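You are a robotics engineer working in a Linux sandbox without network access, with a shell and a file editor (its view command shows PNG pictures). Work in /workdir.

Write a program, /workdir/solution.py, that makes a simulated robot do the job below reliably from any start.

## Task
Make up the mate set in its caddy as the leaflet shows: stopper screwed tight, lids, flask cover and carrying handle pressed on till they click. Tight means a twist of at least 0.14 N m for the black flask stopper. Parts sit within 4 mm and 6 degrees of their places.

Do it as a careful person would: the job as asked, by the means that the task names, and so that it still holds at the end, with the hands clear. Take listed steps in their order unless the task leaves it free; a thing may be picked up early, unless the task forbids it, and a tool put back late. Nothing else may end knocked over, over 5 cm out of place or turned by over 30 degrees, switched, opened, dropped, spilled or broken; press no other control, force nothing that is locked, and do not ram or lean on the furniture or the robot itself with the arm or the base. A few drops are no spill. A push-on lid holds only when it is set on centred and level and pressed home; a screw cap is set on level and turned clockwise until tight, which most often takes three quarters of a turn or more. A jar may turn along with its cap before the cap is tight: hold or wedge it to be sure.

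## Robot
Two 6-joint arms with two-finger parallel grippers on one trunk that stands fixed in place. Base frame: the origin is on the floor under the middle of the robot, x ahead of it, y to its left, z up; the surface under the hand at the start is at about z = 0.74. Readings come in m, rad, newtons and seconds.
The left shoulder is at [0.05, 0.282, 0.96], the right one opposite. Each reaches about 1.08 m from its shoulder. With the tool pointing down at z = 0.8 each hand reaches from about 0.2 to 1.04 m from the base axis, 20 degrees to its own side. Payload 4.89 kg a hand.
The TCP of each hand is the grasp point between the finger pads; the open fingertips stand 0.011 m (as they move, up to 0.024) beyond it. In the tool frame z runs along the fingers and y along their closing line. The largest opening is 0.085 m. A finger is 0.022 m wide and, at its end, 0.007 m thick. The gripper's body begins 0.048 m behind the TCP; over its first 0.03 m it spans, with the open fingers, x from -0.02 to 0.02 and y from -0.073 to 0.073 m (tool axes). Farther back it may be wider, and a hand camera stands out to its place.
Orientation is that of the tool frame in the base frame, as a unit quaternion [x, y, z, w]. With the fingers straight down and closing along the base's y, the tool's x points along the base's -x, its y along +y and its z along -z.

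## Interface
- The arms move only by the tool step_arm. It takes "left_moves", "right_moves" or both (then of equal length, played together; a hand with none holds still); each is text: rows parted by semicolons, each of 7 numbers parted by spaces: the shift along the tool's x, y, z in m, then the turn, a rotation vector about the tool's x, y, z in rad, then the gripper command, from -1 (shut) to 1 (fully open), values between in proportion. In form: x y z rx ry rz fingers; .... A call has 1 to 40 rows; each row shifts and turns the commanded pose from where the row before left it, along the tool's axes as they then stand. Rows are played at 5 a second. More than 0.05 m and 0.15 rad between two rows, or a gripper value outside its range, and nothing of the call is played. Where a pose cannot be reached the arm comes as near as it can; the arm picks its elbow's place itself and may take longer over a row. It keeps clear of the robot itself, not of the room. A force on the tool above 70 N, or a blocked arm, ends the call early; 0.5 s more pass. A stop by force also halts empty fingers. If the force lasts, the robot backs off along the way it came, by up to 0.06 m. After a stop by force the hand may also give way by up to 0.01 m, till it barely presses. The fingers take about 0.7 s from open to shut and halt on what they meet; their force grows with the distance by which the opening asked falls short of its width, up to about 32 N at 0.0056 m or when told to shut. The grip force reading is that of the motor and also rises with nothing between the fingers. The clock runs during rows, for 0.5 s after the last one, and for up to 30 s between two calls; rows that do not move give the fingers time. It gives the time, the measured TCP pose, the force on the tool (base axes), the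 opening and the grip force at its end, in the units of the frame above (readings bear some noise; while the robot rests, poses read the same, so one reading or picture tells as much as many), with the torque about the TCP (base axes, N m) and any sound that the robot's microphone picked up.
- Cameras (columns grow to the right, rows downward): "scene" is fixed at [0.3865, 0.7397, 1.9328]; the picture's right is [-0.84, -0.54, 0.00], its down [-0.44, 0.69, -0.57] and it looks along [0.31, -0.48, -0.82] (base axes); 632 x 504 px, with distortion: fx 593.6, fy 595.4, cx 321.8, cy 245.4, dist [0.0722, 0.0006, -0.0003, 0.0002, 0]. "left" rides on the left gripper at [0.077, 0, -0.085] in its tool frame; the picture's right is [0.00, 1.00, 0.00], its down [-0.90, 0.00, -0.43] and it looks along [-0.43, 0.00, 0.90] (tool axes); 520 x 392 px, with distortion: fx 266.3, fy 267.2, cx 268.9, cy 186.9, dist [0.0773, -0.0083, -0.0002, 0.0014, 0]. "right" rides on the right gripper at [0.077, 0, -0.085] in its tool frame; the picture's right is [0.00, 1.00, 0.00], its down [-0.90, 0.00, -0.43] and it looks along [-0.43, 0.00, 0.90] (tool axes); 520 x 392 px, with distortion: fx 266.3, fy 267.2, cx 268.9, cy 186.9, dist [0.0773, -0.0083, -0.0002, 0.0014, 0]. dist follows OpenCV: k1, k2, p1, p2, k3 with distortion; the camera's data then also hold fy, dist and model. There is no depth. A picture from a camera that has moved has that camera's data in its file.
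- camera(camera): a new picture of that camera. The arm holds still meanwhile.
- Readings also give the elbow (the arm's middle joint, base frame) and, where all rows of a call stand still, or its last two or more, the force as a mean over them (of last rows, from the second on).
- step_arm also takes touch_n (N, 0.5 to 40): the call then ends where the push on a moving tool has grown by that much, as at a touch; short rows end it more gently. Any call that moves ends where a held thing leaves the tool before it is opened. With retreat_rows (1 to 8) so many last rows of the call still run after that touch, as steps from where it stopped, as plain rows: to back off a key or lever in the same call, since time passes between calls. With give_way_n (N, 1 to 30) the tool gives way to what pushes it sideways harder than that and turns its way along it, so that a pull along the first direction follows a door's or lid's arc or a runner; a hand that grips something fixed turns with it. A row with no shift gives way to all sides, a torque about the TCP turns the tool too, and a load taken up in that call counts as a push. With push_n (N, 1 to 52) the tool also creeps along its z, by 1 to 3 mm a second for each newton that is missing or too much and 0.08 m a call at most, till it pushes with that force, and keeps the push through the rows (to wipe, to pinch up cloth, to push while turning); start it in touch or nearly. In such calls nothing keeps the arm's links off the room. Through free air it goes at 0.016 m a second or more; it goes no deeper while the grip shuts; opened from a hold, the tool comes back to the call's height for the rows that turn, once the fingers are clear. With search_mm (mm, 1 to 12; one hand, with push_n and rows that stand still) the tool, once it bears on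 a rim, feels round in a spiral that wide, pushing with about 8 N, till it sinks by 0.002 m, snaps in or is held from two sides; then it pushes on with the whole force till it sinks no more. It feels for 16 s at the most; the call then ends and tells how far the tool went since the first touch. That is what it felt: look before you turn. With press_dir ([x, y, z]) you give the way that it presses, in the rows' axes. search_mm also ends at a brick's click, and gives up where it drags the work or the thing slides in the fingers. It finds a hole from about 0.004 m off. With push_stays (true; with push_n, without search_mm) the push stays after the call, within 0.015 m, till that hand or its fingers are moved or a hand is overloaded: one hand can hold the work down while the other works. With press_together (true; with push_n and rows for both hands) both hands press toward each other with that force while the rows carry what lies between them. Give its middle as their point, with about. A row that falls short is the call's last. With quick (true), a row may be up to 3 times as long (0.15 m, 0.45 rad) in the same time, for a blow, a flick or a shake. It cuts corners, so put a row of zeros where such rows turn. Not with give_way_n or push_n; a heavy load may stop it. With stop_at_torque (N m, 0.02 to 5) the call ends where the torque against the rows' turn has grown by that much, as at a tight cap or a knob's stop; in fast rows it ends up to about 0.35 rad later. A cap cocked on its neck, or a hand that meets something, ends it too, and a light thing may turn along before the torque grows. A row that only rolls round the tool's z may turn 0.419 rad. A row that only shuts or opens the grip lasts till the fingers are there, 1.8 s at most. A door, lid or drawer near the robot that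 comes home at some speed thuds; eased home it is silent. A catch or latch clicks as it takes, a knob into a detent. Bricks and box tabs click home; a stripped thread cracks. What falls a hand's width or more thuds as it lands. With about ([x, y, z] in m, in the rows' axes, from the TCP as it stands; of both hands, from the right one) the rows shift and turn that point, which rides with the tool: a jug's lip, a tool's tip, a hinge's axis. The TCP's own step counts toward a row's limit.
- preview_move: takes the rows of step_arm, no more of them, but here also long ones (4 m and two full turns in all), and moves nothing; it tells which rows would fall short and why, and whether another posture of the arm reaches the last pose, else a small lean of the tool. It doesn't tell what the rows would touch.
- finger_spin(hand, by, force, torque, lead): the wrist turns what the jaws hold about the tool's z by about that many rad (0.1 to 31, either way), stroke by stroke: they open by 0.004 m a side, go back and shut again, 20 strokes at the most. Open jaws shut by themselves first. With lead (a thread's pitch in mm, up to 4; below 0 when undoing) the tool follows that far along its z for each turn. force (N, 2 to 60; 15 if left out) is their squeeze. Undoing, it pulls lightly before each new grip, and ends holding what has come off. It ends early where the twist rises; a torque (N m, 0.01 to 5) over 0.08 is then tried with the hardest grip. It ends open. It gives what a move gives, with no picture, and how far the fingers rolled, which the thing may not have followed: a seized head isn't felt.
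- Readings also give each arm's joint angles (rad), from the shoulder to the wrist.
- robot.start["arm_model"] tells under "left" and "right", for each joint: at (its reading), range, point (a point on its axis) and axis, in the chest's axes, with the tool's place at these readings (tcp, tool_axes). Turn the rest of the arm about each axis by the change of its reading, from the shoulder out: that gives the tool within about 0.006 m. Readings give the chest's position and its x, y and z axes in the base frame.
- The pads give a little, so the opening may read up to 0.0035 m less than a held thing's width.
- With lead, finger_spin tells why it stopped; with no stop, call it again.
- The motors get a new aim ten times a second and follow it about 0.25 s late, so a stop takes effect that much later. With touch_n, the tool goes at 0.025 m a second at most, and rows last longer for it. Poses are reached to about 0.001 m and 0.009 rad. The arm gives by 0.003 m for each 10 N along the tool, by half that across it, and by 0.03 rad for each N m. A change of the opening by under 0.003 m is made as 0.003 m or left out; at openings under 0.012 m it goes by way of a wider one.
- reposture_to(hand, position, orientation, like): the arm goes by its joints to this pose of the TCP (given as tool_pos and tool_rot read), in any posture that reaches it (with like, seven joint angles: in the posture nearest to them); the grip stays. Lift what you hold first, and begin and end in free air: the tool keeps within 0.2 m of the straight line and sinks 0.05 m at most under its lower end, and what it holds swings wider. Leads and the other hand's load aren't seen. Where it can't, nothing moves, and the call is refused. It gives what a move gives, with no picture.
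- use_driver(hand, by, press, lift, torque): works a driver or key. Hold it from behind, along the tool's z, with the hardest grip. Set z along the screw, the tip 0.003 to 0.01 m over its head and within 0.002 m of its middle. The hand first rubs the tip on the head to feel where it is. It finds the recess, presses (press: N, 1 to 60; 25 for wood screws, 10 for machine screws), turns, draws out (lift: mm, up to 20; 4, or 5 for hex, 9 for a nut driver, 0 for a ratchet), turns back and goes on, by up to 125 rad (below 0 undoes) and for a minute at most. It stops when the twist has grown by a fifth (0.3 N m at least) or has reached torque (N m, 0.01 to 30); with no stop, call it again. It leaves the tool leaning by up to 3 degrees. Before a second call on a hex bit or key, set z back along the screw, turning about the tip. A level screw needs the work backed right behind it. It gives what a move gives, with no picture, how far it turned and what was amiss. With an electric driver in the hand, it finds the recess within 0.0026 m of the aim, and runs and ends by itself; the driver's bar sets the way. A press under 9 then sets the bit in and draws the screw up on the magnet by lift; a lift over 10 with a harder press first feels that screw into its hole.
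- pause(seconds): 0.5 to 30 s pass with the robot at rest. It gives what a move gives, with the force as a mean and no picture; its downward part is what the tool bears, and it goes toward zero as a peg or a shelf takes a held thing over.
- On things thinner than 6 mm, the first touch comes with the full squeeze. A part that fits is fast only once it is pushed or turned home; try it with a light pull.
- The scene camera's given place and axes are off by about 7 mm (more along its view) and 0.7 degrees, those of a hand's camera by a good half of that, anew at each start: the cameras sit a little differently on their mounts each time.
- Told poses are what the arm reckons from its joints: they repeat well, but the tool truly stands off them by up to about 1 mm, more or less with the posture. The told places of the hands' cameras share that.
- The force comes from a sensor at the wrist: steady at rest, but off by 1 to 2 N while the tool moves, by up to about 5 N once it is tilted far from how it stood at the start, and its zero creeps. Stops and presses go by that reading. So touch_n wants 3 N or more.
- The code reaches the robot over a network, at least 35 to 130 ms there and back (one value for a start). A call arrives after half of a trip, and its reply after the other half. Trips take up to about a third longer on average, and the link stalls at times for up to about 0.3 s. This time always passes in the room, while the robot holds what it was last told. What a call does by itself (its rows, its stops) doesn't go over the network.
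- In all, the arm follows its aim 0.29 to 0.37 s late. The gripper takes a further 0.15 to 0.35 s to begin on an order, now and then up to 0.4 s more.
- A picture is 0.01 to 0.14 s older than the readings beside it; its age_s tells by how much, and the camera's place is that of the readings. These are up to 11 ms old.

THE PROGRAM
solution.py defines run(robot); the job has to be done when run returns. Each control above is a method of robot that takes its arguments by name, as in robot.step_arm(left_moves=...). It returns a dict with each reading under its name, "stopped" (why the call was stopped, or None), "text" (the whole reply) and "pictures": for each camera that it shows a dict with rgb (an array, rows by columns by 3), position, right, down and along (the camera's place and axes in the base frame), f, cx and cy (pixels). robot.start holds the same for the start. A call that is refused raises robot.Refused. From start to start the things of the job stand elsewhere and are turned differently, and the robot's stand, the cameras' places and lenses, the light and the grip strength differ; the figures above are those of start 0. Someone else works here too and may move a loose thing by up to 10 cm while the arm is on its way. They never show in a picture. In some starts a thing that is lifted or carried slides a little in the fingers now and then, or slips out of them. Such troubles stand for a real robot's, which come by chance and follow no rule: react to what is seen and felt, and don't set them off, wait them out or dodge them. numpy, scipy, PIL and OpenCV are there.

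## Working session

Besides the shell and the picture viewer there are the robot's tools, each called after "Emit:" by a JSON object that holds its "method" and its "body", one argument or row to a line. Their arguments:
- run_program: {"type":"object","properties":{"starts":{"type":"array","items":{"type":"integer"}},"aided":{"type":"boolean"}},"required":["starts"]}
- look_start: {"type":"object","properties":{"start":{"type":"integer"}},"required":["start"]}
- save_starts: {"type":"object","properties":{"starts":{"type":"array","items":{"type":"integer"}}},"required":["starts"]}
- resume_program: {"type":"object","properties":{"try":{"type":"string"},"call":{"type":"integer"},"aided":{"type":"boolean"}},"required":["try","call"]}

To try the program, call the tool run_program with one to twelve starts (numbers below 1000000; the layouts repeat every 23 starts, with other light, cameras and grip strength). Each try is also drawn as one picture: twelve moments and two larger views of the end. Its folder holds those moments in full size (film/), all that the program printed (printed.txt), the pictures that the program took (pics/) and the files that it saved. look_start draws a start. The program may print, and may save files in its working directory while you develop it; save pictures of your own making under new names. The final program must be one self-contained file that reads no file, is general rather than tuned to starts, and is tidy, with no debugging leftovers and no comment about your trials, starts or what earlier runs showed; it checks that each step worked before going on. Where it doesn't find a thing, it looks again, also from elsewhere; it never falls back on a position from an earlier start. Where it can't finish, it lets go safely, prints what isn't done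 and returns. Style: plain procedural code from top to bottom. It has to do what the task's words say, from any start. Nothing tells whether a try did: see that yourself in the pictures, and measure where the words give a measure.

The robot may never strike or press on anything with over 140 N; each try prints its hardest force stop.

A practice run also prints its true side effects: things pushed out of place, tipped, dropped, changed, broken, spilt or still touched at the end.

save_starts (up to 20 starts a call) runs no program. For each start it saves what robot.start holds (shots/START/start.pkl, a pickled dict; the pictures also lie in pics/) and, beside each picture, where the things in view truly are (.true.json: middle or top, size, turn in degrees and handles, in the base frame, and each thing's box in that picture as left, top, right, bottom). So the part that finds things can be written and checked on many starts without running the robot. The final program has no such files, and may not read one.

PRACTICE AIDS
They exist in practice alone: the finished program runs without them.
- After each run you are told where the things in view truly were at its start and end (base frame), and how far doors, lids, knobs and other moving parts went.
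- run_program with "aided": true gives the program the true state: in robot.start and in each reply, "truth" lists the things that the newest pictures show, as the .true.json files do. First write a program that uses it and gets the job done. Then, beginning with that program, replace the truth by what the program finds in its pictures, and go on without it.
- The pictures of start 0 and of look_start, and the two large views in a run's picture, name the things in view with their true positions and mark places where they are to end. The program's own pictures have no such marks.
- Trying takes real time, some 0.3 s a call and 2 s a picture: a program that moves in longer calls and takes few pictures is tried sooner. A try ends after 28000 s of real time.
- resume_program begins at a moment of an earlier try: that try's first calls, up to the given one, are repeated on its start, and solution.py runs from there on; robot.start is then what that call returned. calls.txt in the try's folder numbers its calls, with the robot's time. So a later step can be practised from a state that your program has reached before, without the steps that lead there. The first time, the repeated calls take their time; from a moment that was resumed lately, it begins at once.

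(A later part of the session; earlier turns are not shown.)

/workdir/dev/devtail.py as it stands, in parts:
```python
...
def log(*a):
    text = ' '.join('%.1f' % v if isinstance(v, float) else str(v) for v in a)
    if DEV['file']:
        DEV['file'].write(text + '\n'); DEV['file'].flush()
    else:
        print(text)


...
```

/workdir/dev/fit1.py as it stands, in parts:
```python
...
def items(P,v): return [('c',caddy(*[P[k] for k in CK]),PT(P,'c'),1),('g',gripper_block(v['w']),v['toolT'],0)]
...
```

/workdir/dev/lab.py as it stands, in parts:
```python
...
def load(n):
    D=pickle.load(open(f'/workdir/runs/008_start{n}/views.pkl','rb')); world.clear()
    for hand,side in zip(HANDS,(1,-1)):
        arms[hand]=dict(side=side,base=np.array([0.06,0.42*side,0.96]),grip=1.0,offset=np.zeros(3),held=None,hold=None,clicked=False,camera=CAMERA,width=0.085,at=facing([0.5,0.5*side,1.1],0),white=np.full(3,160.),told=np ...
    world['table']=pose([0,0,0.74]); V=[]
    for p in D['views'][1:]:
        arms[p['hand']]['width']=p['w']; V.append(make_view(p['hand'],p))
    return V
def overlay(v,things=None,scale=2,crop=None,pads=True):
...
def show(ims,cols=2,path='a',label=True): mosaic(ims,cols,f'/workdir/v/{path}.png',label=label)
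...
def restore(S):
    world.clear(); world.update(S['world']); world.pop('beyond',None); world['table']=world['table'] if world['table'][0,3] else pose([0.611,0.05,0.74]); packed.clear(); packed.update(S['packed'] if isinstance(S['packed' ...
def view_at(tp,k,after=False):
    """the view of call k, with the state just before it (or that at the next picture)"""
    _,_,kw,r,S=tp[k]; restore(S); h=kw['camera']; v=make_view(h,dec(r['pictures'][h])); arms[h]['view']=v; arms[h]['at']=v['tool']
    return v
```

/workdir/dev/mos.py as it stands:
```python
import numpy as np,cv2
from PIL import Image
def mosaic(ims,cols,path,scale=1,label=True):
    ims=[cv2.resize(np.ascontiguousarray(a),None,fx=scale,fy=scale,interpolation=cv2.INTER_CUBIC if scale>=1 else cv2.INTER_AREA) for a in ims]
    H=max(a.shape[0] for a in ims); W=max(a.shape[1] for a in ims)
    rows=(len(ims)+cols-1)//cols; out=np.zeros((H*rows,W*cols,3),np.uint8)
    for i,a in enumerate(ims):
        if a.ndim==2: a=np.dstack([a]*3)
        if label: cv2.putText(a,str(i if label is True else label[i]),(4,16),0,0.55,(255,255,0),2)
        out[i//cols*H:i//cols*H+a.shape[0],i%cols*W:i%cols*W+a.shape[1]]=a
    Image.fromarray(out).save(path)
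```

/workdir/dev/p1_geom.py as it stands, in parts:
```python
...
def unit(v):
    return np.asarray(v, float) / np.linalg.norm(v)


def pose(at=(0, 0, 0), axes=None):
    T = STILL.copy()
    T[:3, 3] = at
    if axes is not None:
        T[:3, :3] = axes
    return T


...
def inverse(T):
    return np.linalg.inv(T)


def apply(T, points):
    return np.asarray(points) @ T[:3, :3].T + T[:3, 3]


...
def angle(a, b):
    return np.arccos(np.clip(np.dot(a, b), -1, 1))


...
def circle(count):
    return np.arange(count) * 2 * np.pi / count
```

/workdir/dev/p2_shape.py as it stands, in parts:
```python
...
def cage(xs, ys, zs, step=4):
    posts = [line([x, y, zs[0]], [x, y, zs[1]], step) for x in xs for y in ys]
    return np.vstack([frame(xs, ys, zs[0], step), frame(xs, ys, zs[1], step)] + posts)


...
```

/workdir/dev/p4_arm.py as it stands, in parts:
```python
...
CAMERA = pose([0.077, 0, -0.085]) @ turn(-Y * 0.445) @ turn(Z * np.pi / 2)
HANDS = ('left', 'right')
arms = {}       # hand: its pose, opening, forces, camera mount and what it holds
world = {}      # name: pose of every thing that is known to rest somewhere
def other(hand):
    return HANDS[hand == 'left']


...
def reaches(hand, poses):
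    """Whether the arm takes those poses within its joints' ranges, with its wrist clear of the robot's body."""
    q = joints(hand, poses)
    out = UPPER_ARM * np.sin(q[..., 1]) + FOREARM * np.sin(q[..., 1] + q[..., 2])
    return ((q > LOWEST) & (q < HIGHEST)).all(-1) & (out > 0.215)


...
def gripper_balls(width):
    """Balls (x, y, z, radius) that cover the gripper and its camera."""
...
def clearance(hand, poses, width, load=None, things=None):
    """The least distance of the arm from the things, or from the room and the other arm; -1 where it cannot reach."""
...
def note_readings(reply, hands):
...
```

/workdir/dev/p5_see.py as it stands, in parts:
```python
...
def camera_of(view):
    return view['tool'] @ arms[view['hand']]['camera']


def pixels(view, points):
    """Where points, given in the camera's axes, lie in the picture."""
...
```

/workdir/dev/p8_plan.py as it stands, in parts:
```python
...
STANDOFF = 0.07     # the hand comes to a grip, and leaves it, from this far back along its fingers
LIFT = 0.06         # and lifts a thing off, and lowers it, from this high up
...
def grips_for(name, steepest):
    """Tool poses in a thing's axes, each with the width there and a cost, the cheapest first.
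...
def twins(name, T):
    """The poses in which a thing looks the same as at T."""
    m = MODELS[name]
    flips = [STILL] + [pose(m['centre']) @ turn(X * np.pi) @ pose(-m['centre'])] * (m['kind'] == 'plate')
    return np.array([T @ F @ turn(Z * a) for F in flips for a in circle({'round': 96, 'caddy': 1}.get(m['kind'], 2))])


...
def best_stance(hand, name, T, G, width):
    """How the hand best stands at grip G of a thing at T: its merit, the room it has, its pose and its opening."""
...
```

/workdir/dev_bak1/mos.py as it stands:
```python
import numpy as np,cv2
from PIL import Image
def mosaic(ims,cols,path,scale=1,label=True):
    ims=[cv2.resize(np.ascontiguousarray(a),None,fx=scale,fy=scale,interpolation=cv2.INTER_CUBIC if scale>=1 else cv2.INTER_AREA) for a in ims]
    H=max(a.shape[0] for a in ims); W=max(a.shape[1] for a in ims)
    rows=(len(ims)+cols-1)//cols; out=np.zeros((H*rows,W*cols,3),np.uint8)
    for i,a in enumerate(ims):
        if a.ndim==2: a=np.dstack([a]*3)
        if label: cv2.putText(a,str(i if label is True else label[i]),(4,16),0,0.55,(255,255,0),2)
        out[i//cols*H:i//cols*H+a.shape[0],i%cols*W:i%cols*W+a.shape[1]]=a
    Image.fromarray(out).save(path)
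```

View /workdir/v/a.png

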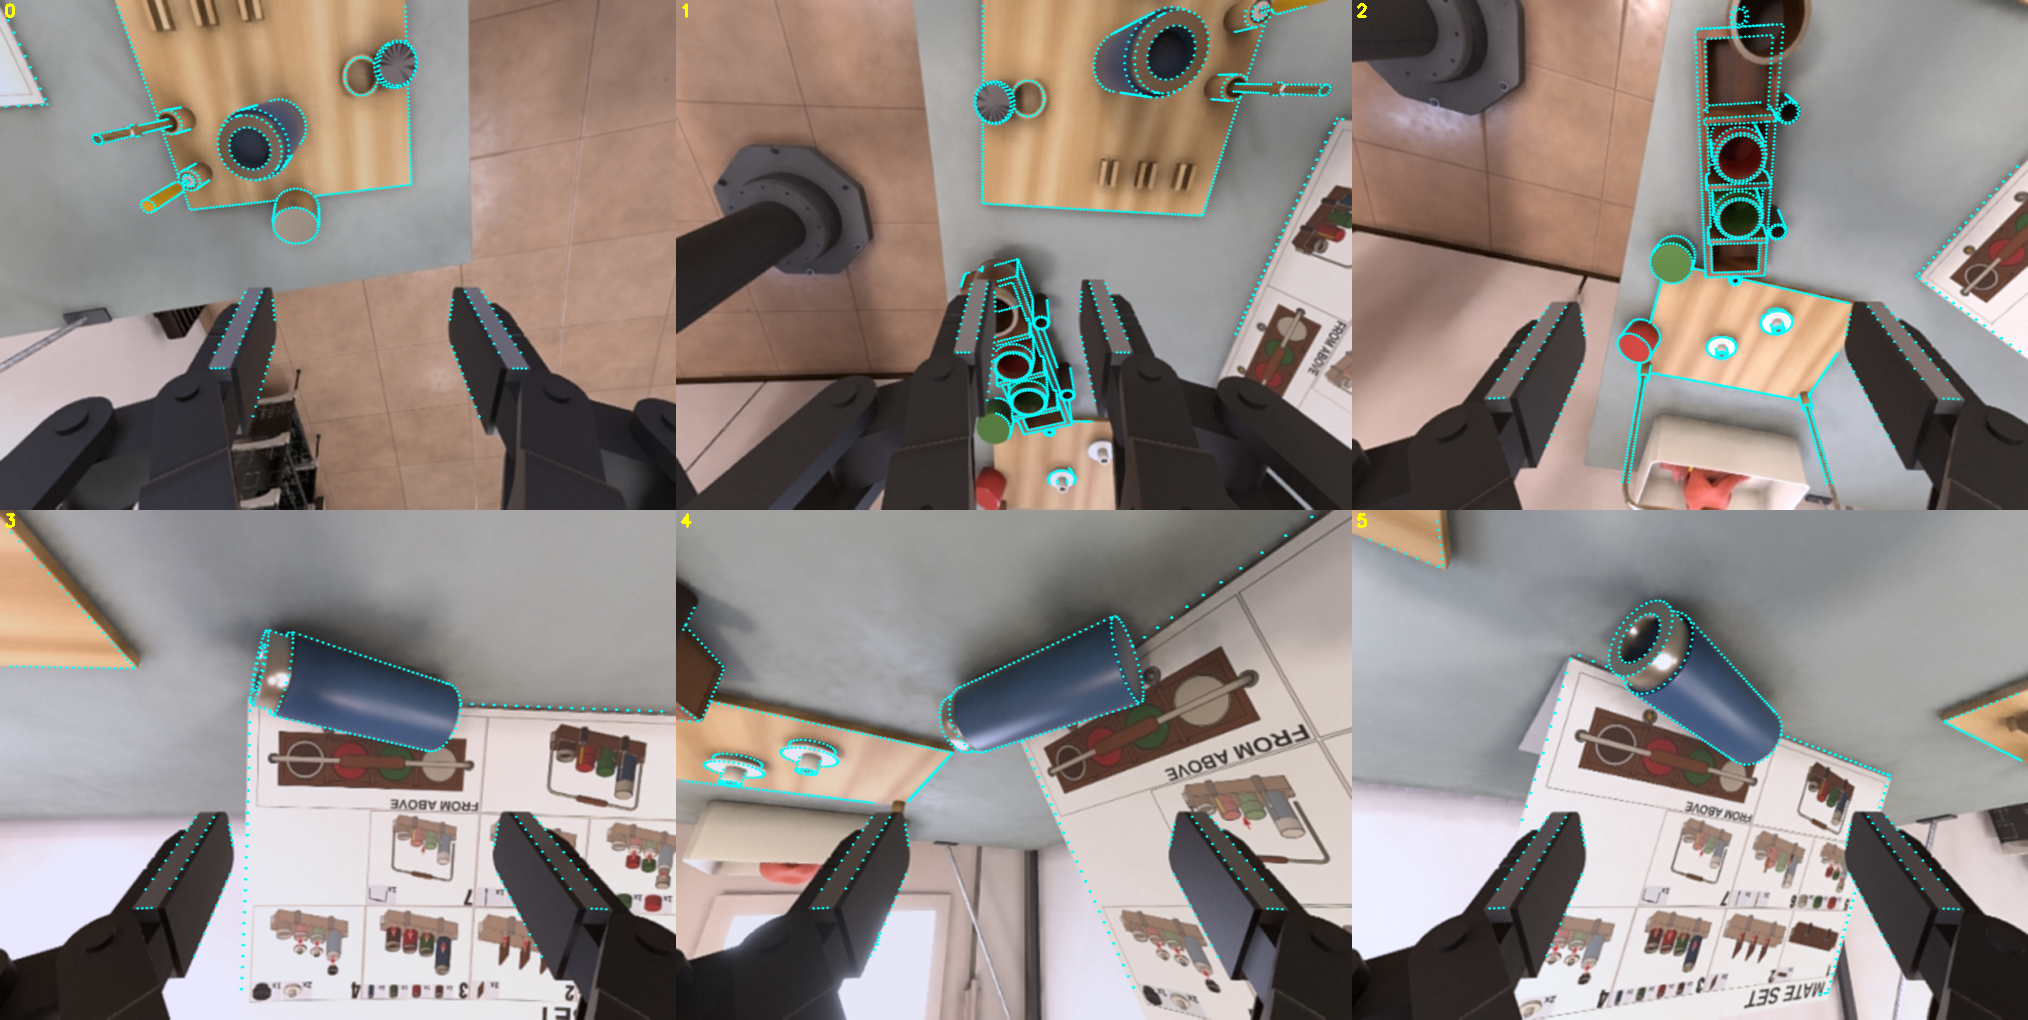

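```bash
cd /workdir/dev; export OMP_NUM_THREADS=1 OPENBLAS_NUM_THREADS=1; cat > x61.py <<'E'
import pickle,glob,numpy as np,re,os
def tape(f):
    f=open(f,'rb'); out=[]
    while True:
        try: e=pickle.load(f)
        except Exception: return out
        out.append((e[0],e[1],e[2],{k:v for k,v in e[3].items() if k!='pictures'},e[4]))
lifts=0
for d in sorted(glob.glob('/workdir/runs/02[0-9]_*'))+sorted(glob.glob('/workdir/runs/01[4-9]_*')):
    if not os.path.exists(d+'/tape.pkl'): continue
    L=open(d+'/log.txt').read(); lifts+=L.count('grip off')
    real=[m for m in re.finditer(r'(DROP[^\n]*\n)?#(\d+) t\d+ step (\w)[^\n]*\nTROUBLE the ([\w ]+) slipped',L) if not m.group(1)]
    if not real: continue
    tp={e[0]:e for e in tape(d+'/tape.pkl')}
    for m in real:
        k=int(m.group(2)); h='left' if m.group(3)=='l' else 'right'
        g=k-1
        while g>0 and not (tp[g][1]=='step_arm' and tp[g][2].get(h+'_moves','').startswith('0.000000 0.000000 0.000000 0.000000 0.000000 0.000000 -1')): g-=1
        p0,p1=np.array(tp[g][3][h+'_tool_pos']),np.array(tp[k][3][h+'_tool_pos'])
        print(d[-12:],m.group(4),'calls',k-g,'dt %.1f'%(tp[k][3]['t']-tp[g][3]['t']),'from',(p0*1000).round(),'moved',((p1-p0)*1000).round(),re.findall(r'row (\d+)',str(tp[k][3]['stopped'])+tp[k][3]['text'])[:1],tp[k][3].get('heard'))
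print(lifts)
E
python x61.py
```

```text
/022_start23 red lid calls 1 dt 1.2 from [ 678. -316.  780.] moved [ 0. -0. 60.] ['3'] None
/022_start23 straw calls 3 dt 5.9 from [806. 416. 895.] moved [  31. -391.   65.] ['16'] None
/022_start71 handle calls 3 dt 10.4 from [ 799. -302.  963.] moved [ 38. 401. -71.] ['35'] thud
/022_start75 stopper calls 3 dt 5.1 from [756. 326. 782.] moved [ 8.  2. 57.] ['8'] None
/022_start75 pourer 1 calls 3 dt 3.9 from [ 863. -303.  790.] moved [-29. 102. 120.] ['8'] thud
/024_start18 handle calls 3 dt 5.0 from [ 879. -212.  780.] moved [-57. -15. 390.] ['12'] thud, thud, thud
/024_start63 divider 3 calls 3 dt 5.4 from [918. 226. 826.] moved [ -81. -248.   85.] ['15'] thud
/024_start84 handle calls 3 dt 4.3 from [ 829. -470.  968.] moved [ -8. 138. 173.] ['11'] thud
/024_start89 brush calls 3 dt 5.4 from [930. 484. 867.] moved [ -66. -296.  125.] ['14'] thud
/025_start30 divider 3 calls 3 dt 4.0 from [967. 324. 822.] moved [-36. -58.  91.] ['6'] None
/025_start30 divider 3 calls 1 dt 1.6 from [1009.  302.  760.] moved [-0.  0. 60.] ['4'] None
/025_start54 mate calls 1 dt 1.3 from [742. 166. 824.] moved [ 0. -0. 60.] ['3'] None
/025_start54 pourer 2 calls 1 dt 1.4 from [ 825. -391.  789.] moved [-0. -0. 59.] ['4'] None
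/025_start54 red lid calls 1 dt 1.5 from [ 726. -392.  779.] moved [ 1. -0. 60.] ['4'] None
/025_start55 caddy calls 1 dt 1.4 from [804. -17. 790.] moved [ 0. -1. 60.] ['4'] None
/025_start55 brush calls 1 dt 1.2 from [814. 107. 772.] moved [ 0. -0. 36.] ['3'] None
/025_start75 cover calls 1 dt 1.6 from [669. 340. 778.] moved [-1. -0. 60.] ['3'] None
/016_start49 pourer 2 calls 3 dt 3.2 from [ 774. -363.  788.] moved [  4.  16. 121.] ['4'] None
/019_start30 red tin calls 3 dt 4.4 from [1003. -228.  814.] moved [-26.  64.  68.] ['10'] None
/019_start30 red tin calls 1 dt 1.6 from [1038.  -93.  788.] moved [ 0.  1. 60.] ['3'] None
/019_start71 divider 2 calls 3 dt 4.7 from [875. 330. 813.] moved [ -33. -124.   84.] ['9'] thud
/019_start89 divider 2 calls 3 dt 2.2 from [876. 329. 813.] moved [ 0.  0. 59.] ['1'] None
/019_start89 red tin calls 3 dt 3.4 from [1014. -159.  816.] moved [-10.  -2. 113.] ['4'] None
822
```

```bash
cd /workdir/dev; export OMP_NUM_THREADS=1 OPENBLAS_NUM_THREADS=1; cat > x60.py <<'E'
exec(open('/workdir/dev/lab.py').read())
S=pickle.load(open('/workdir/runs/025_start30/state_504.pkl','rb')); restore(S)
n='flask'; T=world[n]; print(apply(T,np.array([[0,0,0],[0,0,0.142]]))*1000, apply(world['leaflet'],np.array([[0,-.21,0],[0,.21,0],[0,0,.297]]))*1000)
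for G,w,c in grips_for(n,150):
    for h in HANDS:
        tools=twins(n,T)@G; r=reaches(h,tools); r2=r&reaches(h,tools@pose(-Z*STANDOFF)); r3=r2&reaches(h,pose(Z*LIFT)@tools)
        if r.any():
            b=best_stance(h,n,T,G,w); cl=clearance(h,tools[r],w+0.007,None,{k:v for k,v in world.items() if k!=n})
            if cl.max()>0: print(h[0],'h%.0f p%.0f'%(G[2,3]*1000,np.degrees(angle(G[:3,2],-Z))*np.sign(G[0,2])),r.sum(),r2.sum(),r3.sum(),'cl %.1f room %.1f'%(cl.max()*1000,b[1]*1000),end=' | ')
E
python x60.py | cut -c1-2500
```

```text
[[1079.7  119.3  766.5]
 [1016.2   -7.7  767.8]] [[1082.6  -34.5  740.5]
 [1122.7  383.6  740.5]
 [1249.5  160.5  998.2]]
l h101 p-85 12 12 12 cl 0.1 room 0.1 | l h100 p-90 12 12 12 cl 0.6 room 0.6 | l h101 p85 12 12 12 cl 0.1 room 0.1 | l h100 p90 12 12 12 cl 0.6 room 0.6 | 
```

```bash
cd /workdir/dev; cat > ctx.sh <<'E'
# ctx.sh run pattern lines_before [name]: condensed context before each match
grep -vE "^mount|^  packed|^#[0-9]+ pic|^     held|^grip off" /workdir/runs/$1/log.txt | awk -v nm="$4" '/^  (near|far) /{if(index($0,nm)==0) next} /^  [a-z 0-9]+ \[.*y-?[0-9]+ T/{if(index($0,nm)==0) next} {print}' | grep -m ${M:-2} -B$3 -E "$2" | cut -c1-${W:-150}
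E
sh ctx.sh 025_start23 "handle is not where" 6 handle; echo; sh ctx.sh 025_start55 "caddy is not where" 6 caddy; echo; M=3 sh ctx.sh 025_start60 "not get hold|is not where" 7 "er"
```

```text
  TRUTH black flask stopper [-104.4    1.1  152. ] T 0 ftz [0.877, 0.906] est-true [-0.9  1.8 -0.5]
==== pourer 1 call 528 t 1288
  inspect pourer 1 [ 0.2 -0.3  1.4] [ 41.8  -1.3 131.6] n214 e84 w78 c63
     rest pourer 1 [1006.9 -293.1  759.5] est-true [-1.1  0.9  0.5] T18/18
plan handle left pitch 90 lean 90/35 roll -90/-118 open 32/32 room 11.3/3.9 to [844.5 353.8 753.5]
  near handle [ 0.2 -4.9  0. ] [0.  0.  1.5] n167 e38 w50 c59
TROUBLE the handle is not where it should be
--
  handle [ 829.2 -368.9  854.2] y-0 T0 n780 e51 w41 c69 
==== pourer 1 call 567 t 1409
  inspect pourer 1 [ 0.2 -0.4  0.7] [ 45.7  -1.4 142.5] n216 e81 w76 c68
     rest pourer 1 [1006.8 -293.1  759.7] est-true [-1.2  0.9  0.7] T18/18
plan handle left pitch 90 lean 90/35 roll -90/87 open 32/32 room 11.3/12.0 to [1034.2   55.   761.9]
  near handle [-0.1 -3.8 -0. ] [0.  0.  1.4] n167 e33 w50 c60
TROUBLE the handle is not where it should be

#1010 t2508 step l {'touch_n': 4} F [ 0.1 -0.4 -0.9] M [-3. -4. -2.] w35.6 
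ground False 6.0
width 11.6 11.6
  load0 brush [0.3 0.  0.2] [-0.   0.1 -0. ] n26 e62 w50 c50
  load2 brush [0.6 0.9 3.5] [1.5 0.1 0.8] n181 e68 w64 c69
  near caddy [-2.3  3.9  0. ] [-0.  -0.  -1.1] n333 e33 w27 c65
TROUBLE the caddy is not where it should be

==== stopper call 439 t 1080
  inspect stopper [-0.2 -0.9  0. ] [-0.   0.   0.5] n209 e66 w64 c81
     rest stopper [691.6 643.7 754.5] est-true [-0.4  0.7  0.5] T180/180
plan stopper left pitch 105 lean 75/21 roll -13/-0 open 64/64 room 4.2/5.3 to [864.5 415.  770.9]
  near stopper [-0.3  0.3  0. ] [-0.  0. -0.] n63 e41 w49 c50
#452 t1145 step l {'touch_n': 6} F [-2.6 -0.1  3.3] M [14. 28.  2.] w64.1 
  near stopper [ 0. -0.  0.] [-0.  0. -0.] n144 e22 w26 c46
TROUBLE the fingers did not get hold of the stopper
--
  pourer 2 [ 813.8 -235.3  764.4] y-34 T0 n173 e86 w83 c91 est-true [0.8 0.7 0.4] T0/0
  cover [785.5 496.  771.4] y2 T0 n206 e70 w65 c68 est-true [0.5 1.  0.4] T0/0
==== stopper call 484 t 1210
  inspect stopper [-1.  -0.7 -0. ] [ 0.   0.  -1.5] n203 e65 w62 c91
     rest stopper [691.5 644.  754.5] est-true [-0.5  1.   0.5] T180/180
plan stopper left pitch 105 lean 75/21 roll -14/-0 open 64/64 room 4.2/5.6 to [864.5 415.  771. ]
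  near stopper [-0.  -0.4  0. ] [-0.  0. -0.] n68 e39 w49 c49
TROUBLE the stopper is not where it should be
--
  cover [785.5 495.5 771.3] y179 T0 n200 e67 w61 c77 est-true [0.5 1.5 0.3] T0/0
==== cover call 836 t 2118
  inspect cover [-0.1 -0.3  0. ] [-0.   0.   1.6] n206 e66 w60 c69
     rest cover [785.4 495.2 771.3] est-true [0.4 1.2 0.3] T0/0
plan cover left pitch 0 lean 0/0 roll -5/-4 open 79/79 room 9.2/3.5 to [692.  185.4 874.1]
  near cover [0.3 0.1 0. ] [-0.  0.  0.] n69 e69 w62 c61
#849 t2152 step l {'touch_n': 6} F [-1.4  0.   2.3] M [-10.  -9.  -1.] w79.5 stop 3: touch
TROUBLE the fingers did not get hold of the cover
```

```bash
cd /workdir/dev; export OMP_NUM_THREADS=1 OPENBLAS_NUM_THREADS=1; cat > x62.py <<'E'
# x62.py run:pattern:back ... : the picture taken 'back' pictures before the first log line matching pattern, with overlay of the state
exec(open('/workdir/dev/lab.py').read())
import re
ims=[];labs=[]
for a in sys.argv[1:]:
    run,pat,back=a.split(':')[:3]; L=open(glob.glob(f'/workdir/runs/{run}*/log.txt')[0]).read()
    nth=int(a.split(':')[3]) if a.count(':')>2 else 0
    i=[m.start() for m in re.finditer(pat,L)][nth]; ks=[int(k) for k in re.findall(r'#(\d+) pic',L[:i])]; tp=tape(run)
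    for b in back.split(','):
        v=view_at(tp,ks[-int(b)]); ims.append(overlay(v,scale=float(os.environ.get('S',1.25)))); labs.append(ks[-int(b)])
show(ims,int(os.environ.get('C',3)),label=labs)
E
python x62.py "025_start23:handle is not where:1" "025_start55:caddy is not where:1,2" "025_start60:not get hold of the stopper:1,2" "025_start60:not get hold of the cover:1"
```

```text
(no output)
```

View /workdir/v/a.png

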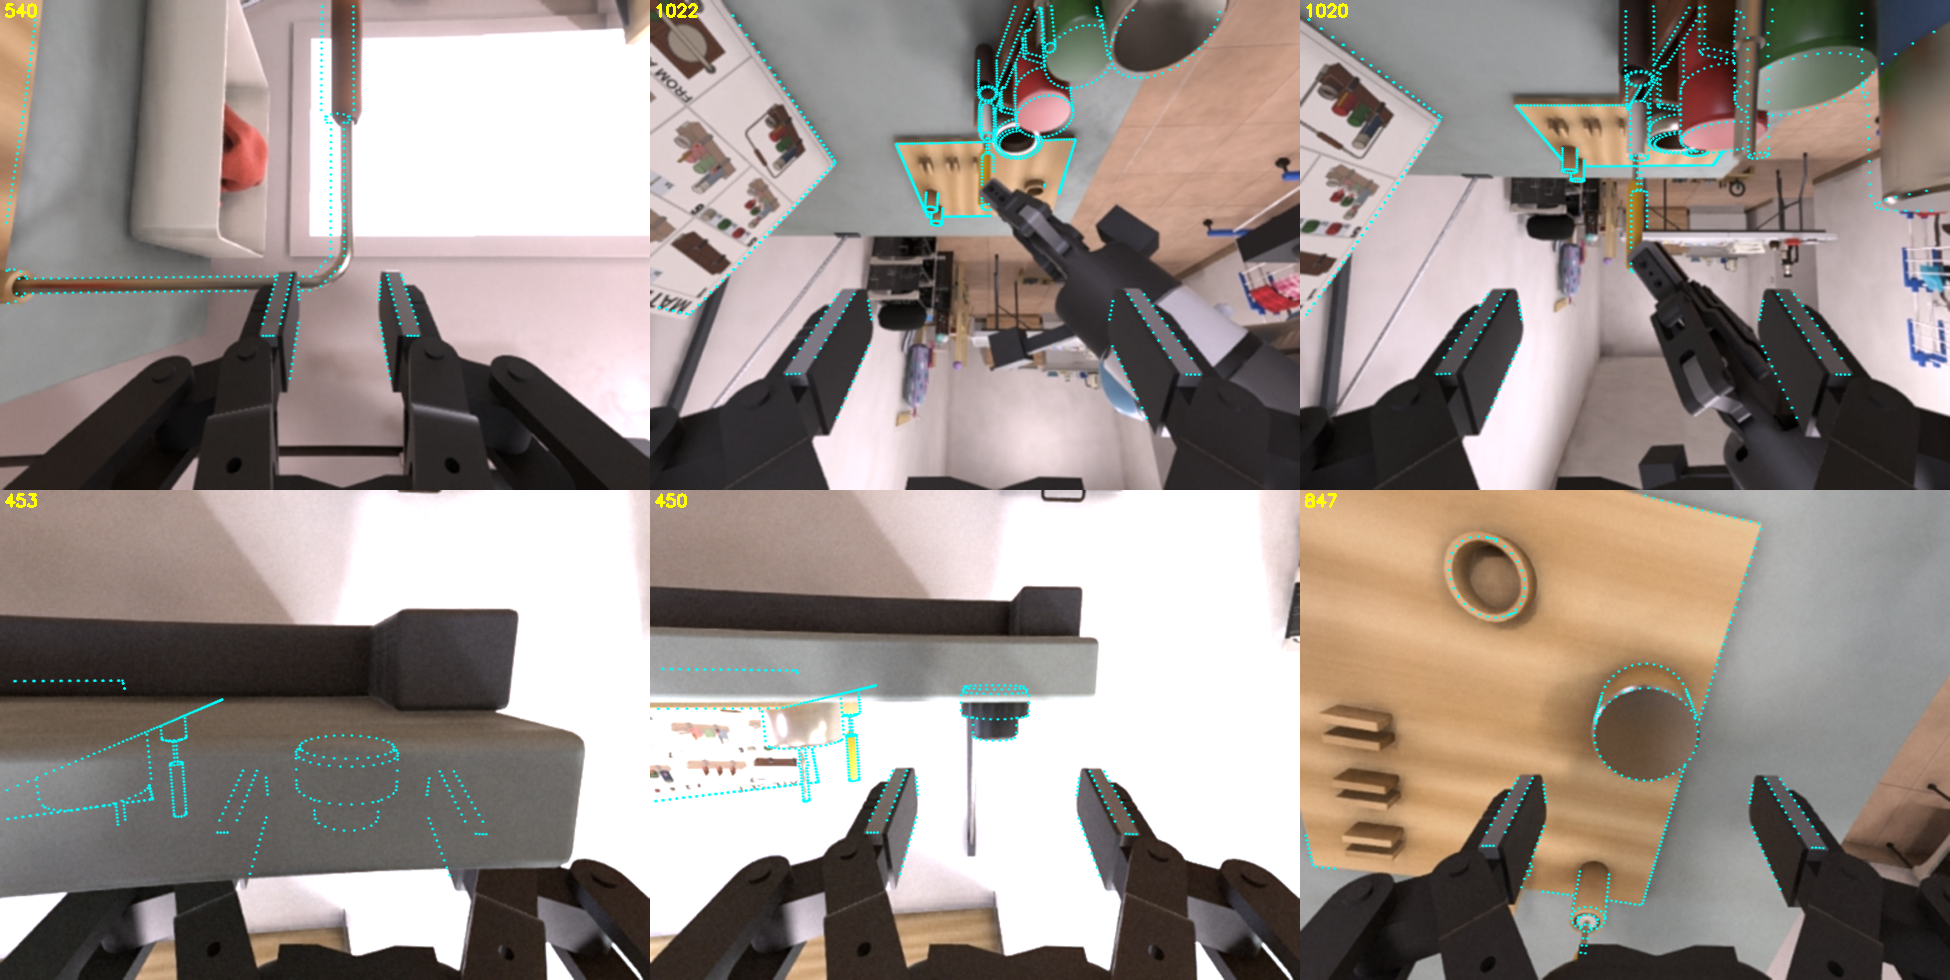

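```bash
cd /workdir/dev; export OMP_NUM_THREADS=1 OPENBLAS_NUM_THREADS=1; cat > x60.py <<'E'
exec(open('/workdir/dev/lab.py').read())
tp=tape('025_start55'); ims=[]
for k in (1022,1020):
    v=view_at(tp,k); im=cv2.resize(np.clip(v['image']*1.6,0,255).astype(np.uint8),None,fx=2,fy=2,interpolation=cv2.INTER_CUBIC)
    B=gripper_balls(arms['left']['width']); B=B[B[:,3]>0.015]; P=apply(inverse(camera_of(v))@arms['left']['at'],B[:,:3])
    for p,r in zip(P,B[:,3]):
        n=unit(p); a=unit(np.cross(n,X)); b=np.cross(n,a); d=np.linalg.norm(p); rr=r*d/np.sqrt(d*d-r*r)
        for u in pixels(v,np.array([p+rr*(np.cos(t)*a+np.sin(t)*b) for t in circle(60)])): cv2.circle(im,tuple((u*2).astype(int)),1,(0,255,255),-1)
    ims.append(im[200:,400:])
show(ims,2)
S=pickle.load(open('/workdir/runs/025_start60/state_836.pkl','rb')); tp=tape('025_start60'); view_at(tp,847); note_readings(tp[849][3],['left'])
print(apply(inverse(arms['left']['at']),apply(world['brush'],np.array([[0,0,0.1245]])))*1000,apply(inverse(arms['left']['at']),apply(world['straw'],np.array([[0,0,0.15]])))*1000,apply(inverse(arms['left']['at']),apply(world['cover'],np.array([[0,0,0.04]])))*1000)
E
python x60.py
```

```text
[[-139.6  -38.9  -73.8]] [[-126.9  -97.6  -99. ]] [[-0.1  0.9 10.8]]
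```

View /workdir/v/a.png

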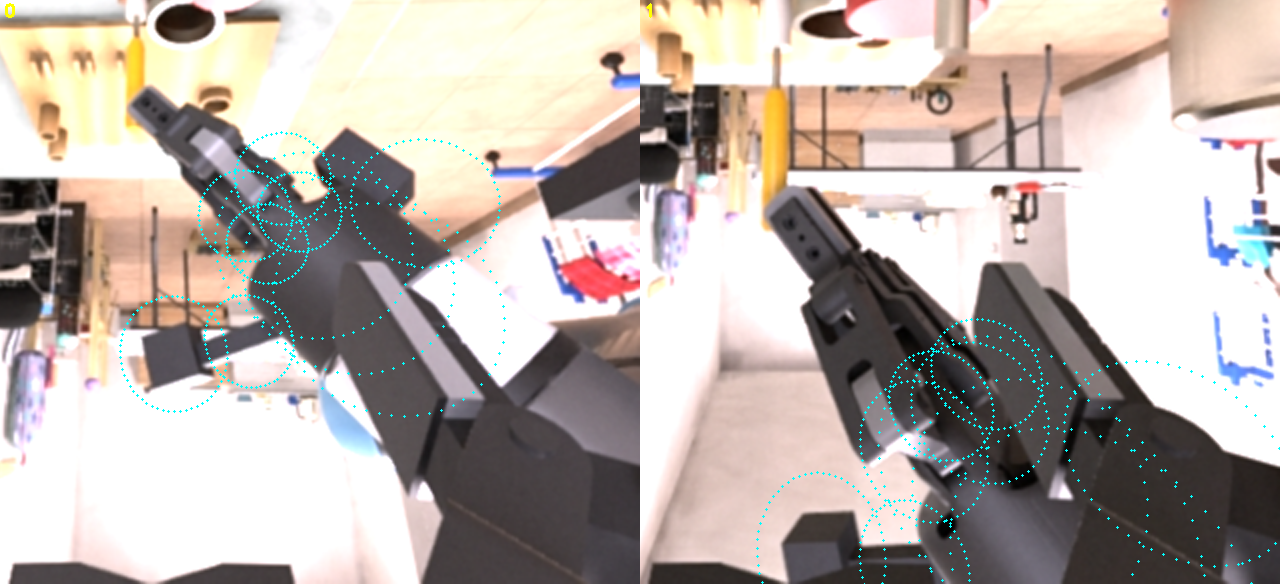

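```bash
cd /workdir/dev; export OMP_NUM_THREADS=1 OPENBLAS_NUM_THREADS=1; cat > x63.py <<'E'
exec(open('/workdir/dev/lab.py').read())
ims=[]; labs=[]; C=[]
for run in ('025_start55','025_start54','025_start27'):
  tp=tape(run)
  for k in [k for k in tp if tp[k][1]=='camera']:
    S=tp[k][4]; h=tp[k][2]['camera']; o=other(h); cam=S['arms'][h]['at']@CAMERA; p=apply(inverse(cam),apply(S['arms'][o]['at'],np.array([-0.046,0,-0.11])))
    e=apply(inverse(S['arms'][o]['at']),cam[:3,3])
    if p[2]>0.1 and p[2]<0.55 and abs(p[0]/p[2])<0.8 and -0.55<p[1]/p[2]<0.25 and e[0]<0.08: C.append((run,k,e))
print(len(C)); pick=[]
for c in sorted(C,key=lambda c:np.linalg.norm(c[2])):
    if all(angle(unit(c[2]+Z*.11),unit(d[2]+Z*.11))>0.4 for d in pick): pick.append(c)
for run,k,e in pick[:6]:
    tp=tape(run); v=view_at(tp,k); o=other(v['hand']); im=cv2.resize(np.clip(v['image']*1.6,0,255).astype(np.uint8),None,fx=3,fy=3,interpolation=cv2.INTER_CUBIC)
    M=inverse(camera_of(v))@arms[o]['at']
    for u in pixels(v,apply(M,cage((-57,-36),(-16,16),(-128,-90),2)[:,:3])): cv2.circle(im,tuple((u*3+1).astype(int)),1,(0,255,255),-1)
    u=(pixels(v,apply(M,np.array([[-0.03,0,-0.1]])))[0]*3).astype(int); a=np.maximum(u-220,0); ims.append(im[a[1]:a[1]+440,a[0]:a[0]+440]); labs.append(o[0]+str((e*100).round()))
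show(ims,3,label=labs)
E
python x63.py
```

```text
30
```

View /workdir/v/a.png

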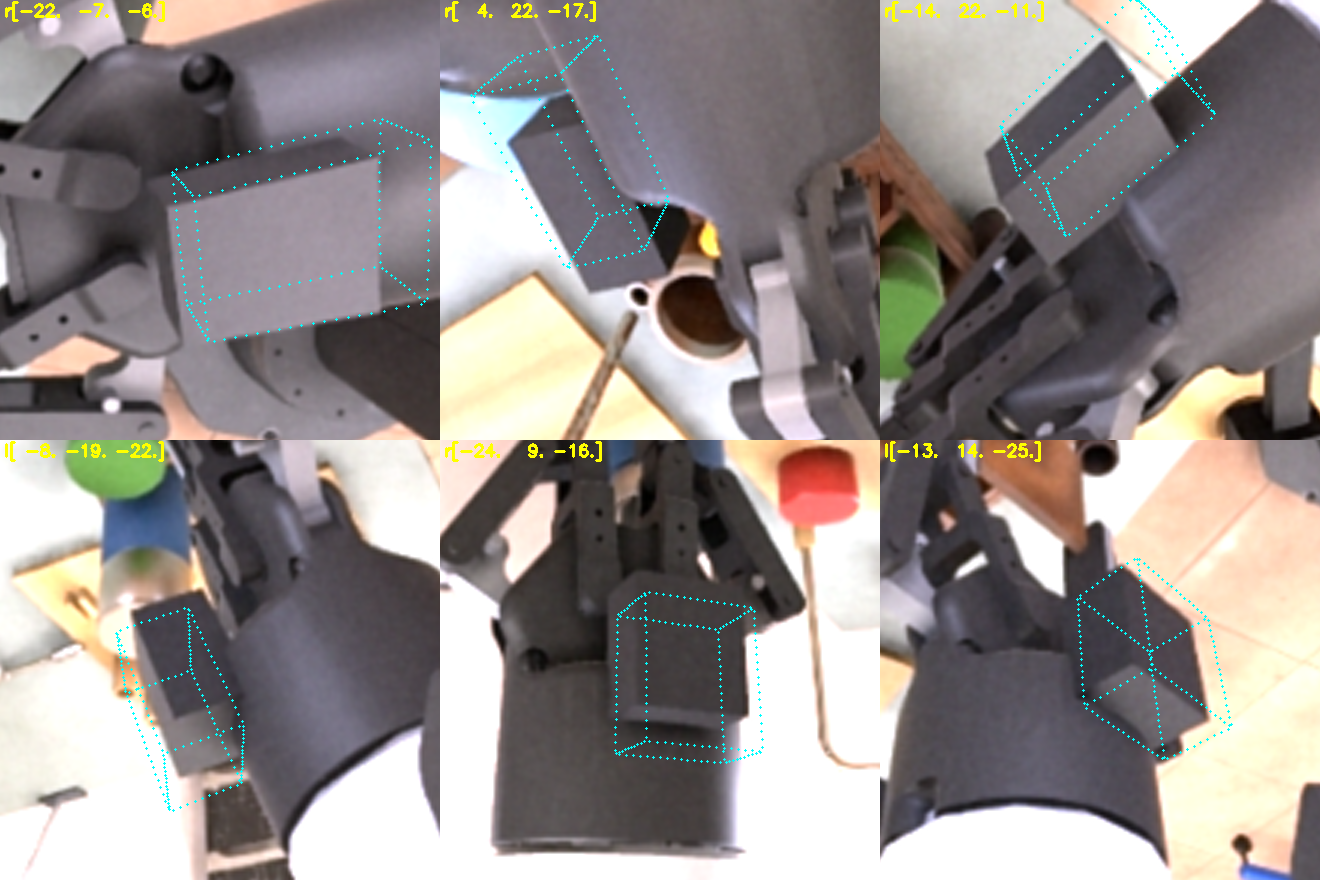

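```bash
cd /workdir/dev; cat sub.py; sed -n 1,27p p2_shape.py; sed -n 28,160p p5_see.py; head -20 p1_geom.py
```

```text
def sub(f,a,b):
    s=open('/workdir/dev/'+f).read(); assert s.count(a)==1,(f,a,s.count(a)); open('/workdir/dev/'+f,'w').write(s.replace(a,b))
def redef(f,name,text):
    """replaces the top-level function of that name"""
    import re
    s=open('/workdir/dev/'+f).read(); m=re.search(r'^def %s\(.*?(?=^\S|\Z)'%name,s,re.S|re.M); assert m,name
    tail='\n\n' if m.end()<len(s) else ''
    open('/workdir/dev/'+f,'w').write(s[:m.start()]+(text.strip('\n')+'\n'+tail if text else '')+s[m.end():])


# ---------------------------------------------------------------- models of the things (given in mm)

COLOURS = ['table', 'pine', 'brown', 'blue', 'green', 'red', 'yellow', 'white', 'black', 'steel', 'dark']


def rod(a, b, radius, colour='table', rims='', caps=''):
    """A cylinder from a to b. Of its ends ('a', 'b'), rims names those that show an edge and caps the closed ones."""
    return dict(a=np.array(a) * MM, b=np.array(b) * MM, radius=radius * MM, colour=colour, rims=rims, caps=caps)


def drum(low, high, radius, colour='table', rims='ab', caps='', x=0, y=0):
    return rod([x, y, low], [x, y, high], radius, colour, rims, caps)


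def box(xs, ys, zs, colour='table'):
    low, high = np.sort(np.array([xs, ys, zs]) * MM, axis=1).T
    return dict(middle=(low + high) / 2, half=(high - low) / 2, colour=colour)


def spread(a, b, step):
    count = max(1, int(round(np.linalg.norm(b - a) / step)))
    return a + np.outer((np.arange(count) + 0.5) / count, b - a)


def line(a, b, step=4):
def table_colour(view):
    """The colour in which the table top shows; it is the white balance of the picture."""
    points = table_grid(0.012)
    points = points[(points[:, 0] < 1.02) & (np.abs(points[:, 1] - 0.08) < 0.42)] + Z * world['table'][2, 3]
    samples = value_at(view['image'], pixels(view, apply(inverse(camera_of(view)), points[in_sight(view, points, {})])))
    samples = samples[(np.abs(samples / (samples[:, 1:2] + 1) - [1, 1, 0.95]) < 0.11).all(1) & (samples[:, 1] > 60)]
    if len(samples) > 40:
        arms[view['hand']]['white'] = np.median(samples, axis=0)
    return arms[view['hand']]['white']


def table_grid(step):
    return np.stack(np.meshgrid(np.arange(0.61, 1.17, step), np.arange(-0.62, 0.8, step), 0), -1).reshape(-1, 3)


def camera_of(view):
    return view['tool'] @ arms[view['hand']]['camera']


def pixels(view, points):
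    """Where points, given in the camera's axes, lie in the picture."""
    depth = np.maximum(points[..., 2], 0.01)
    x, y = points[..., 0] / depth, points[..., 1] / depth
    r = np.minimum(x * x + y * y, 3)
    k1, k2, p1, p2 = view['bend'][:4]
    gain = 1 + r * (k1 + k2 * r) + 2 * (p1 * y + p2 * x)
    return np.stack([x * gain + p2 * r, y * gain + p1 * r], -1) * view['focus'] + view['middle']


def in_frame(view, spots):
    height, width = view['image'].shape[:2]
    return (spots[..., 0] > 4) & (spots[..., 1] > 4) & (spots[..., 0] < width - 5) & (spots[..., 1] < height - 20)


def in_sight(view, points, things):
    """Which points of the room the view shows, with the fingers and the things (name: pose) in the way."""
    camera = camera_of(view)
    eye, local = camera[:3, 3], apply(inverse(camera), points)
    seen = in_frame(view, pixels(view, local)) & (local[:, 2] > 0.03)
    which = np.flatnonzero(seen)
    if not len(which):
        return seen
    far = np.linalg.norm(points[which] - eye, axis=1, keepdims=True)
    rays = (points[which] - eye) / far

    def passes(middles, radii):
        ahead = rays @ (middles - eye).T
        along = np.minimum(np.maximum(ahead, 0), far)
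        return along * (along - 2 * ahead) < radii ** 2 - dot(middles - eye, middles - eye)

    free = ~passes(view['balls'][:, :3], view['balls'][:, 3] + 0.0015).any(1)
    solid = [(MODELS[name], T) for name, T in things.items() if 'kind' in MODELS[name]]
    close = passes(np.array([apply(T, m['centre']) for m, T in solid]).reshape(-1, 3), np.array([m['reach'] for m, _ in solid]))
    for k in np.flatnonzero(close.any(0)):
        near, back = np.flatnonzero(free & close[:, k]), inverse(solid[k][1])
        free[near] = ~hidden(solid[k][0], apply(back, points[which[near]]), apply(back, eye), -0.0003)
    seen[which] = free
    return seen


def edge_marks(view, m, T, things):
    """The visible edge points of a model: where they are in the room and the picture, and the edges' normals there."""
    camera = camera_of(view)
    points, ways, real = outline(m, apply(inverse(T), camera[:3, 3]))
    if things is not None:
        real &= in_sight(view, apply(T, points), things)
    points, ways = points[real], ways[real]
    local = apply(inverse(camera) @ T, points)
    spots = pixels(view, local)
    ahead = pixels(view, apply(inverse(camera) @ T, points + ways * 1e-4)) - spots
    length = np.linalg.norm(ahead, axis=1)
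    keep = length * local[:, 2] / view['focus'][0] > 0.25e-4
    return apply(T, points[keep]), spots[keep], ahead[keep, ::-1] * [1, -1] / length[keep, None]


def nearest_edges(view, spots, normals, span):
    """How far along its normal each spot lies from an edge of the picture, and how clear that edge is (0 to 1)."""
    if not len(spots):
        return np.zeros(0), np.zeros(0)
    ticks = np.arange(-span - 1, span + 1.01, 0.5)
    across = spots[:, None] + normals[:, None] * ticks[:, None]
    profile = 0
    for shift in (-1.5, 0, 1.5):
        grid = (across + normals[:, None, ::-1] * [-shift, shift]).astype(np.float32)
        profile = profile + cv2.remap(view['image'], grid, None, cv2.INTER_LINEAR, borderMode=cv2.BORDER_REPLICATE) / 3
    slope = np.linalg.norm(profile[:, 2:] - profile[:, :-2], axis=2)
    before, here, after = slope[:, :-2], slope[:, 1:-1], slope[:, 2:]
    merit = ((here >= after) & (here > before)) * np.sqrt(here) * np.exp(-0.5 * (ticks[2:-2] / span) ** 2)
    best = np.arange(len(spots)), merit.argmax(1)
    a, b, c = before[best], here[best], after[best]
    offsets = ticks[2:-2][best[1]] + np.clip(0.25 * (a - c) / np.minimum(a - 2 * b + c, -1e-6), -0.25, 0.25)
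    return offsets, (merit[best] > 0) * b * b / (b * b + 100)


def pads_model(width):
    """The edges of the finger pads, which stand at known places in every picture of a hand."""
    tip, half, edges = fingertip(width) / MM, width / 2 / MM, []
    for s in BOTH:
        edges += [line([x, s * (half + y), tip - 35], [x, s * (half + y), tip - 6], 3)
                  for x, y in ((11.2, 1.5), (11.2, 6.6), (-10.5, -0.1))]
        edges.append(line([11.2, s * (half + 2.3), tip - 38.5], [11.2, s * (half + 6), tip - 38.5], 1))
        edges.append(line([-5, s * half, tip - 1.4], [5, s * half, tip - 1.4], 2))
    return model(edges=edges)


def fit(views, priors, spans, mounts=(), pivot=None):
    """Moves things till their edges meet those of the pictures, and returns their poses.

    priors gives for each name a pose and by how much it may be off: three shifts and three turns, about its middle
    or in the axes of the pivot. The camera mounts of the hands in mounts are corrected along with them.
    """
    names = list(priors) + list(mounts)
    frames = {name: pose(apply(T, MODELS[name]['centre'])) if pivot is None else pivot for name, (T, _) in priors.items()}
    stiffness = np.concatenate([priors[name][1] for name in priors] + [MOUNT_PLAY] * len(mounts)) ** -2.0
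    state = np.concatenate([np.zeros(6)] * len(priors) + [difference(CAMERA, arms[hand]['camera']) for hand in mounts]).reshape(-1, 6)

    def poses():
        return {name: F @ nudge(state[k]) @ inverse(F) @ priors[name][0] for k, (name, F) in enumerate(frames.items())}

    for span in spans:
        rows, misses, weights, now = [], [], [], poses()
        for view in views:
            camera, calibrating = camera_of(view), view['hand'] in mounts
            marks = {name: edge_marks(view, MODELS[name], T, {**world, **view['loads'], **now}) for name, T in now.items()}
            if calibrating:
                marks['pads'] = edge_marks(view, pads_model(view['width']), view['tool'], None)
            for name, (points, spots, normals) in marks.items():
                offsets, clear = nearest_edges(view, spots, normals, span)
                local = apply(inverse(camera), points)
                pull = np.c_[normals, -dot(normals, local[:, :2]) / local[:, 2]] * view['focus'][0] / local[:, 2:]
                row = np.zeros((len(points), len(names), 6))
                if name in frames:
                    own = pull @ camera[:3, :3].T @ frames[name][:3, :3]
"""Makes up the mate set in its caddy, in the order of the leaflet.

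Every thing is a model of cylinders and boxes. The models are fitted to the edges in the hand cameras' pictures, and
the same models keep the arms clear of the room. Each step is looked at afterwards and done again if it did not hold.
"""
import collections
import contextlib
import functools
import itertools

import cv2
import numpy as np
from scipy.spatial import cKDTree
from scipy.spatial.transform import Rotation

MM = 0.001
X, Y, Z = np.eye(3)
STILL = np.eye(4)
BOTH = (1, -1)
```

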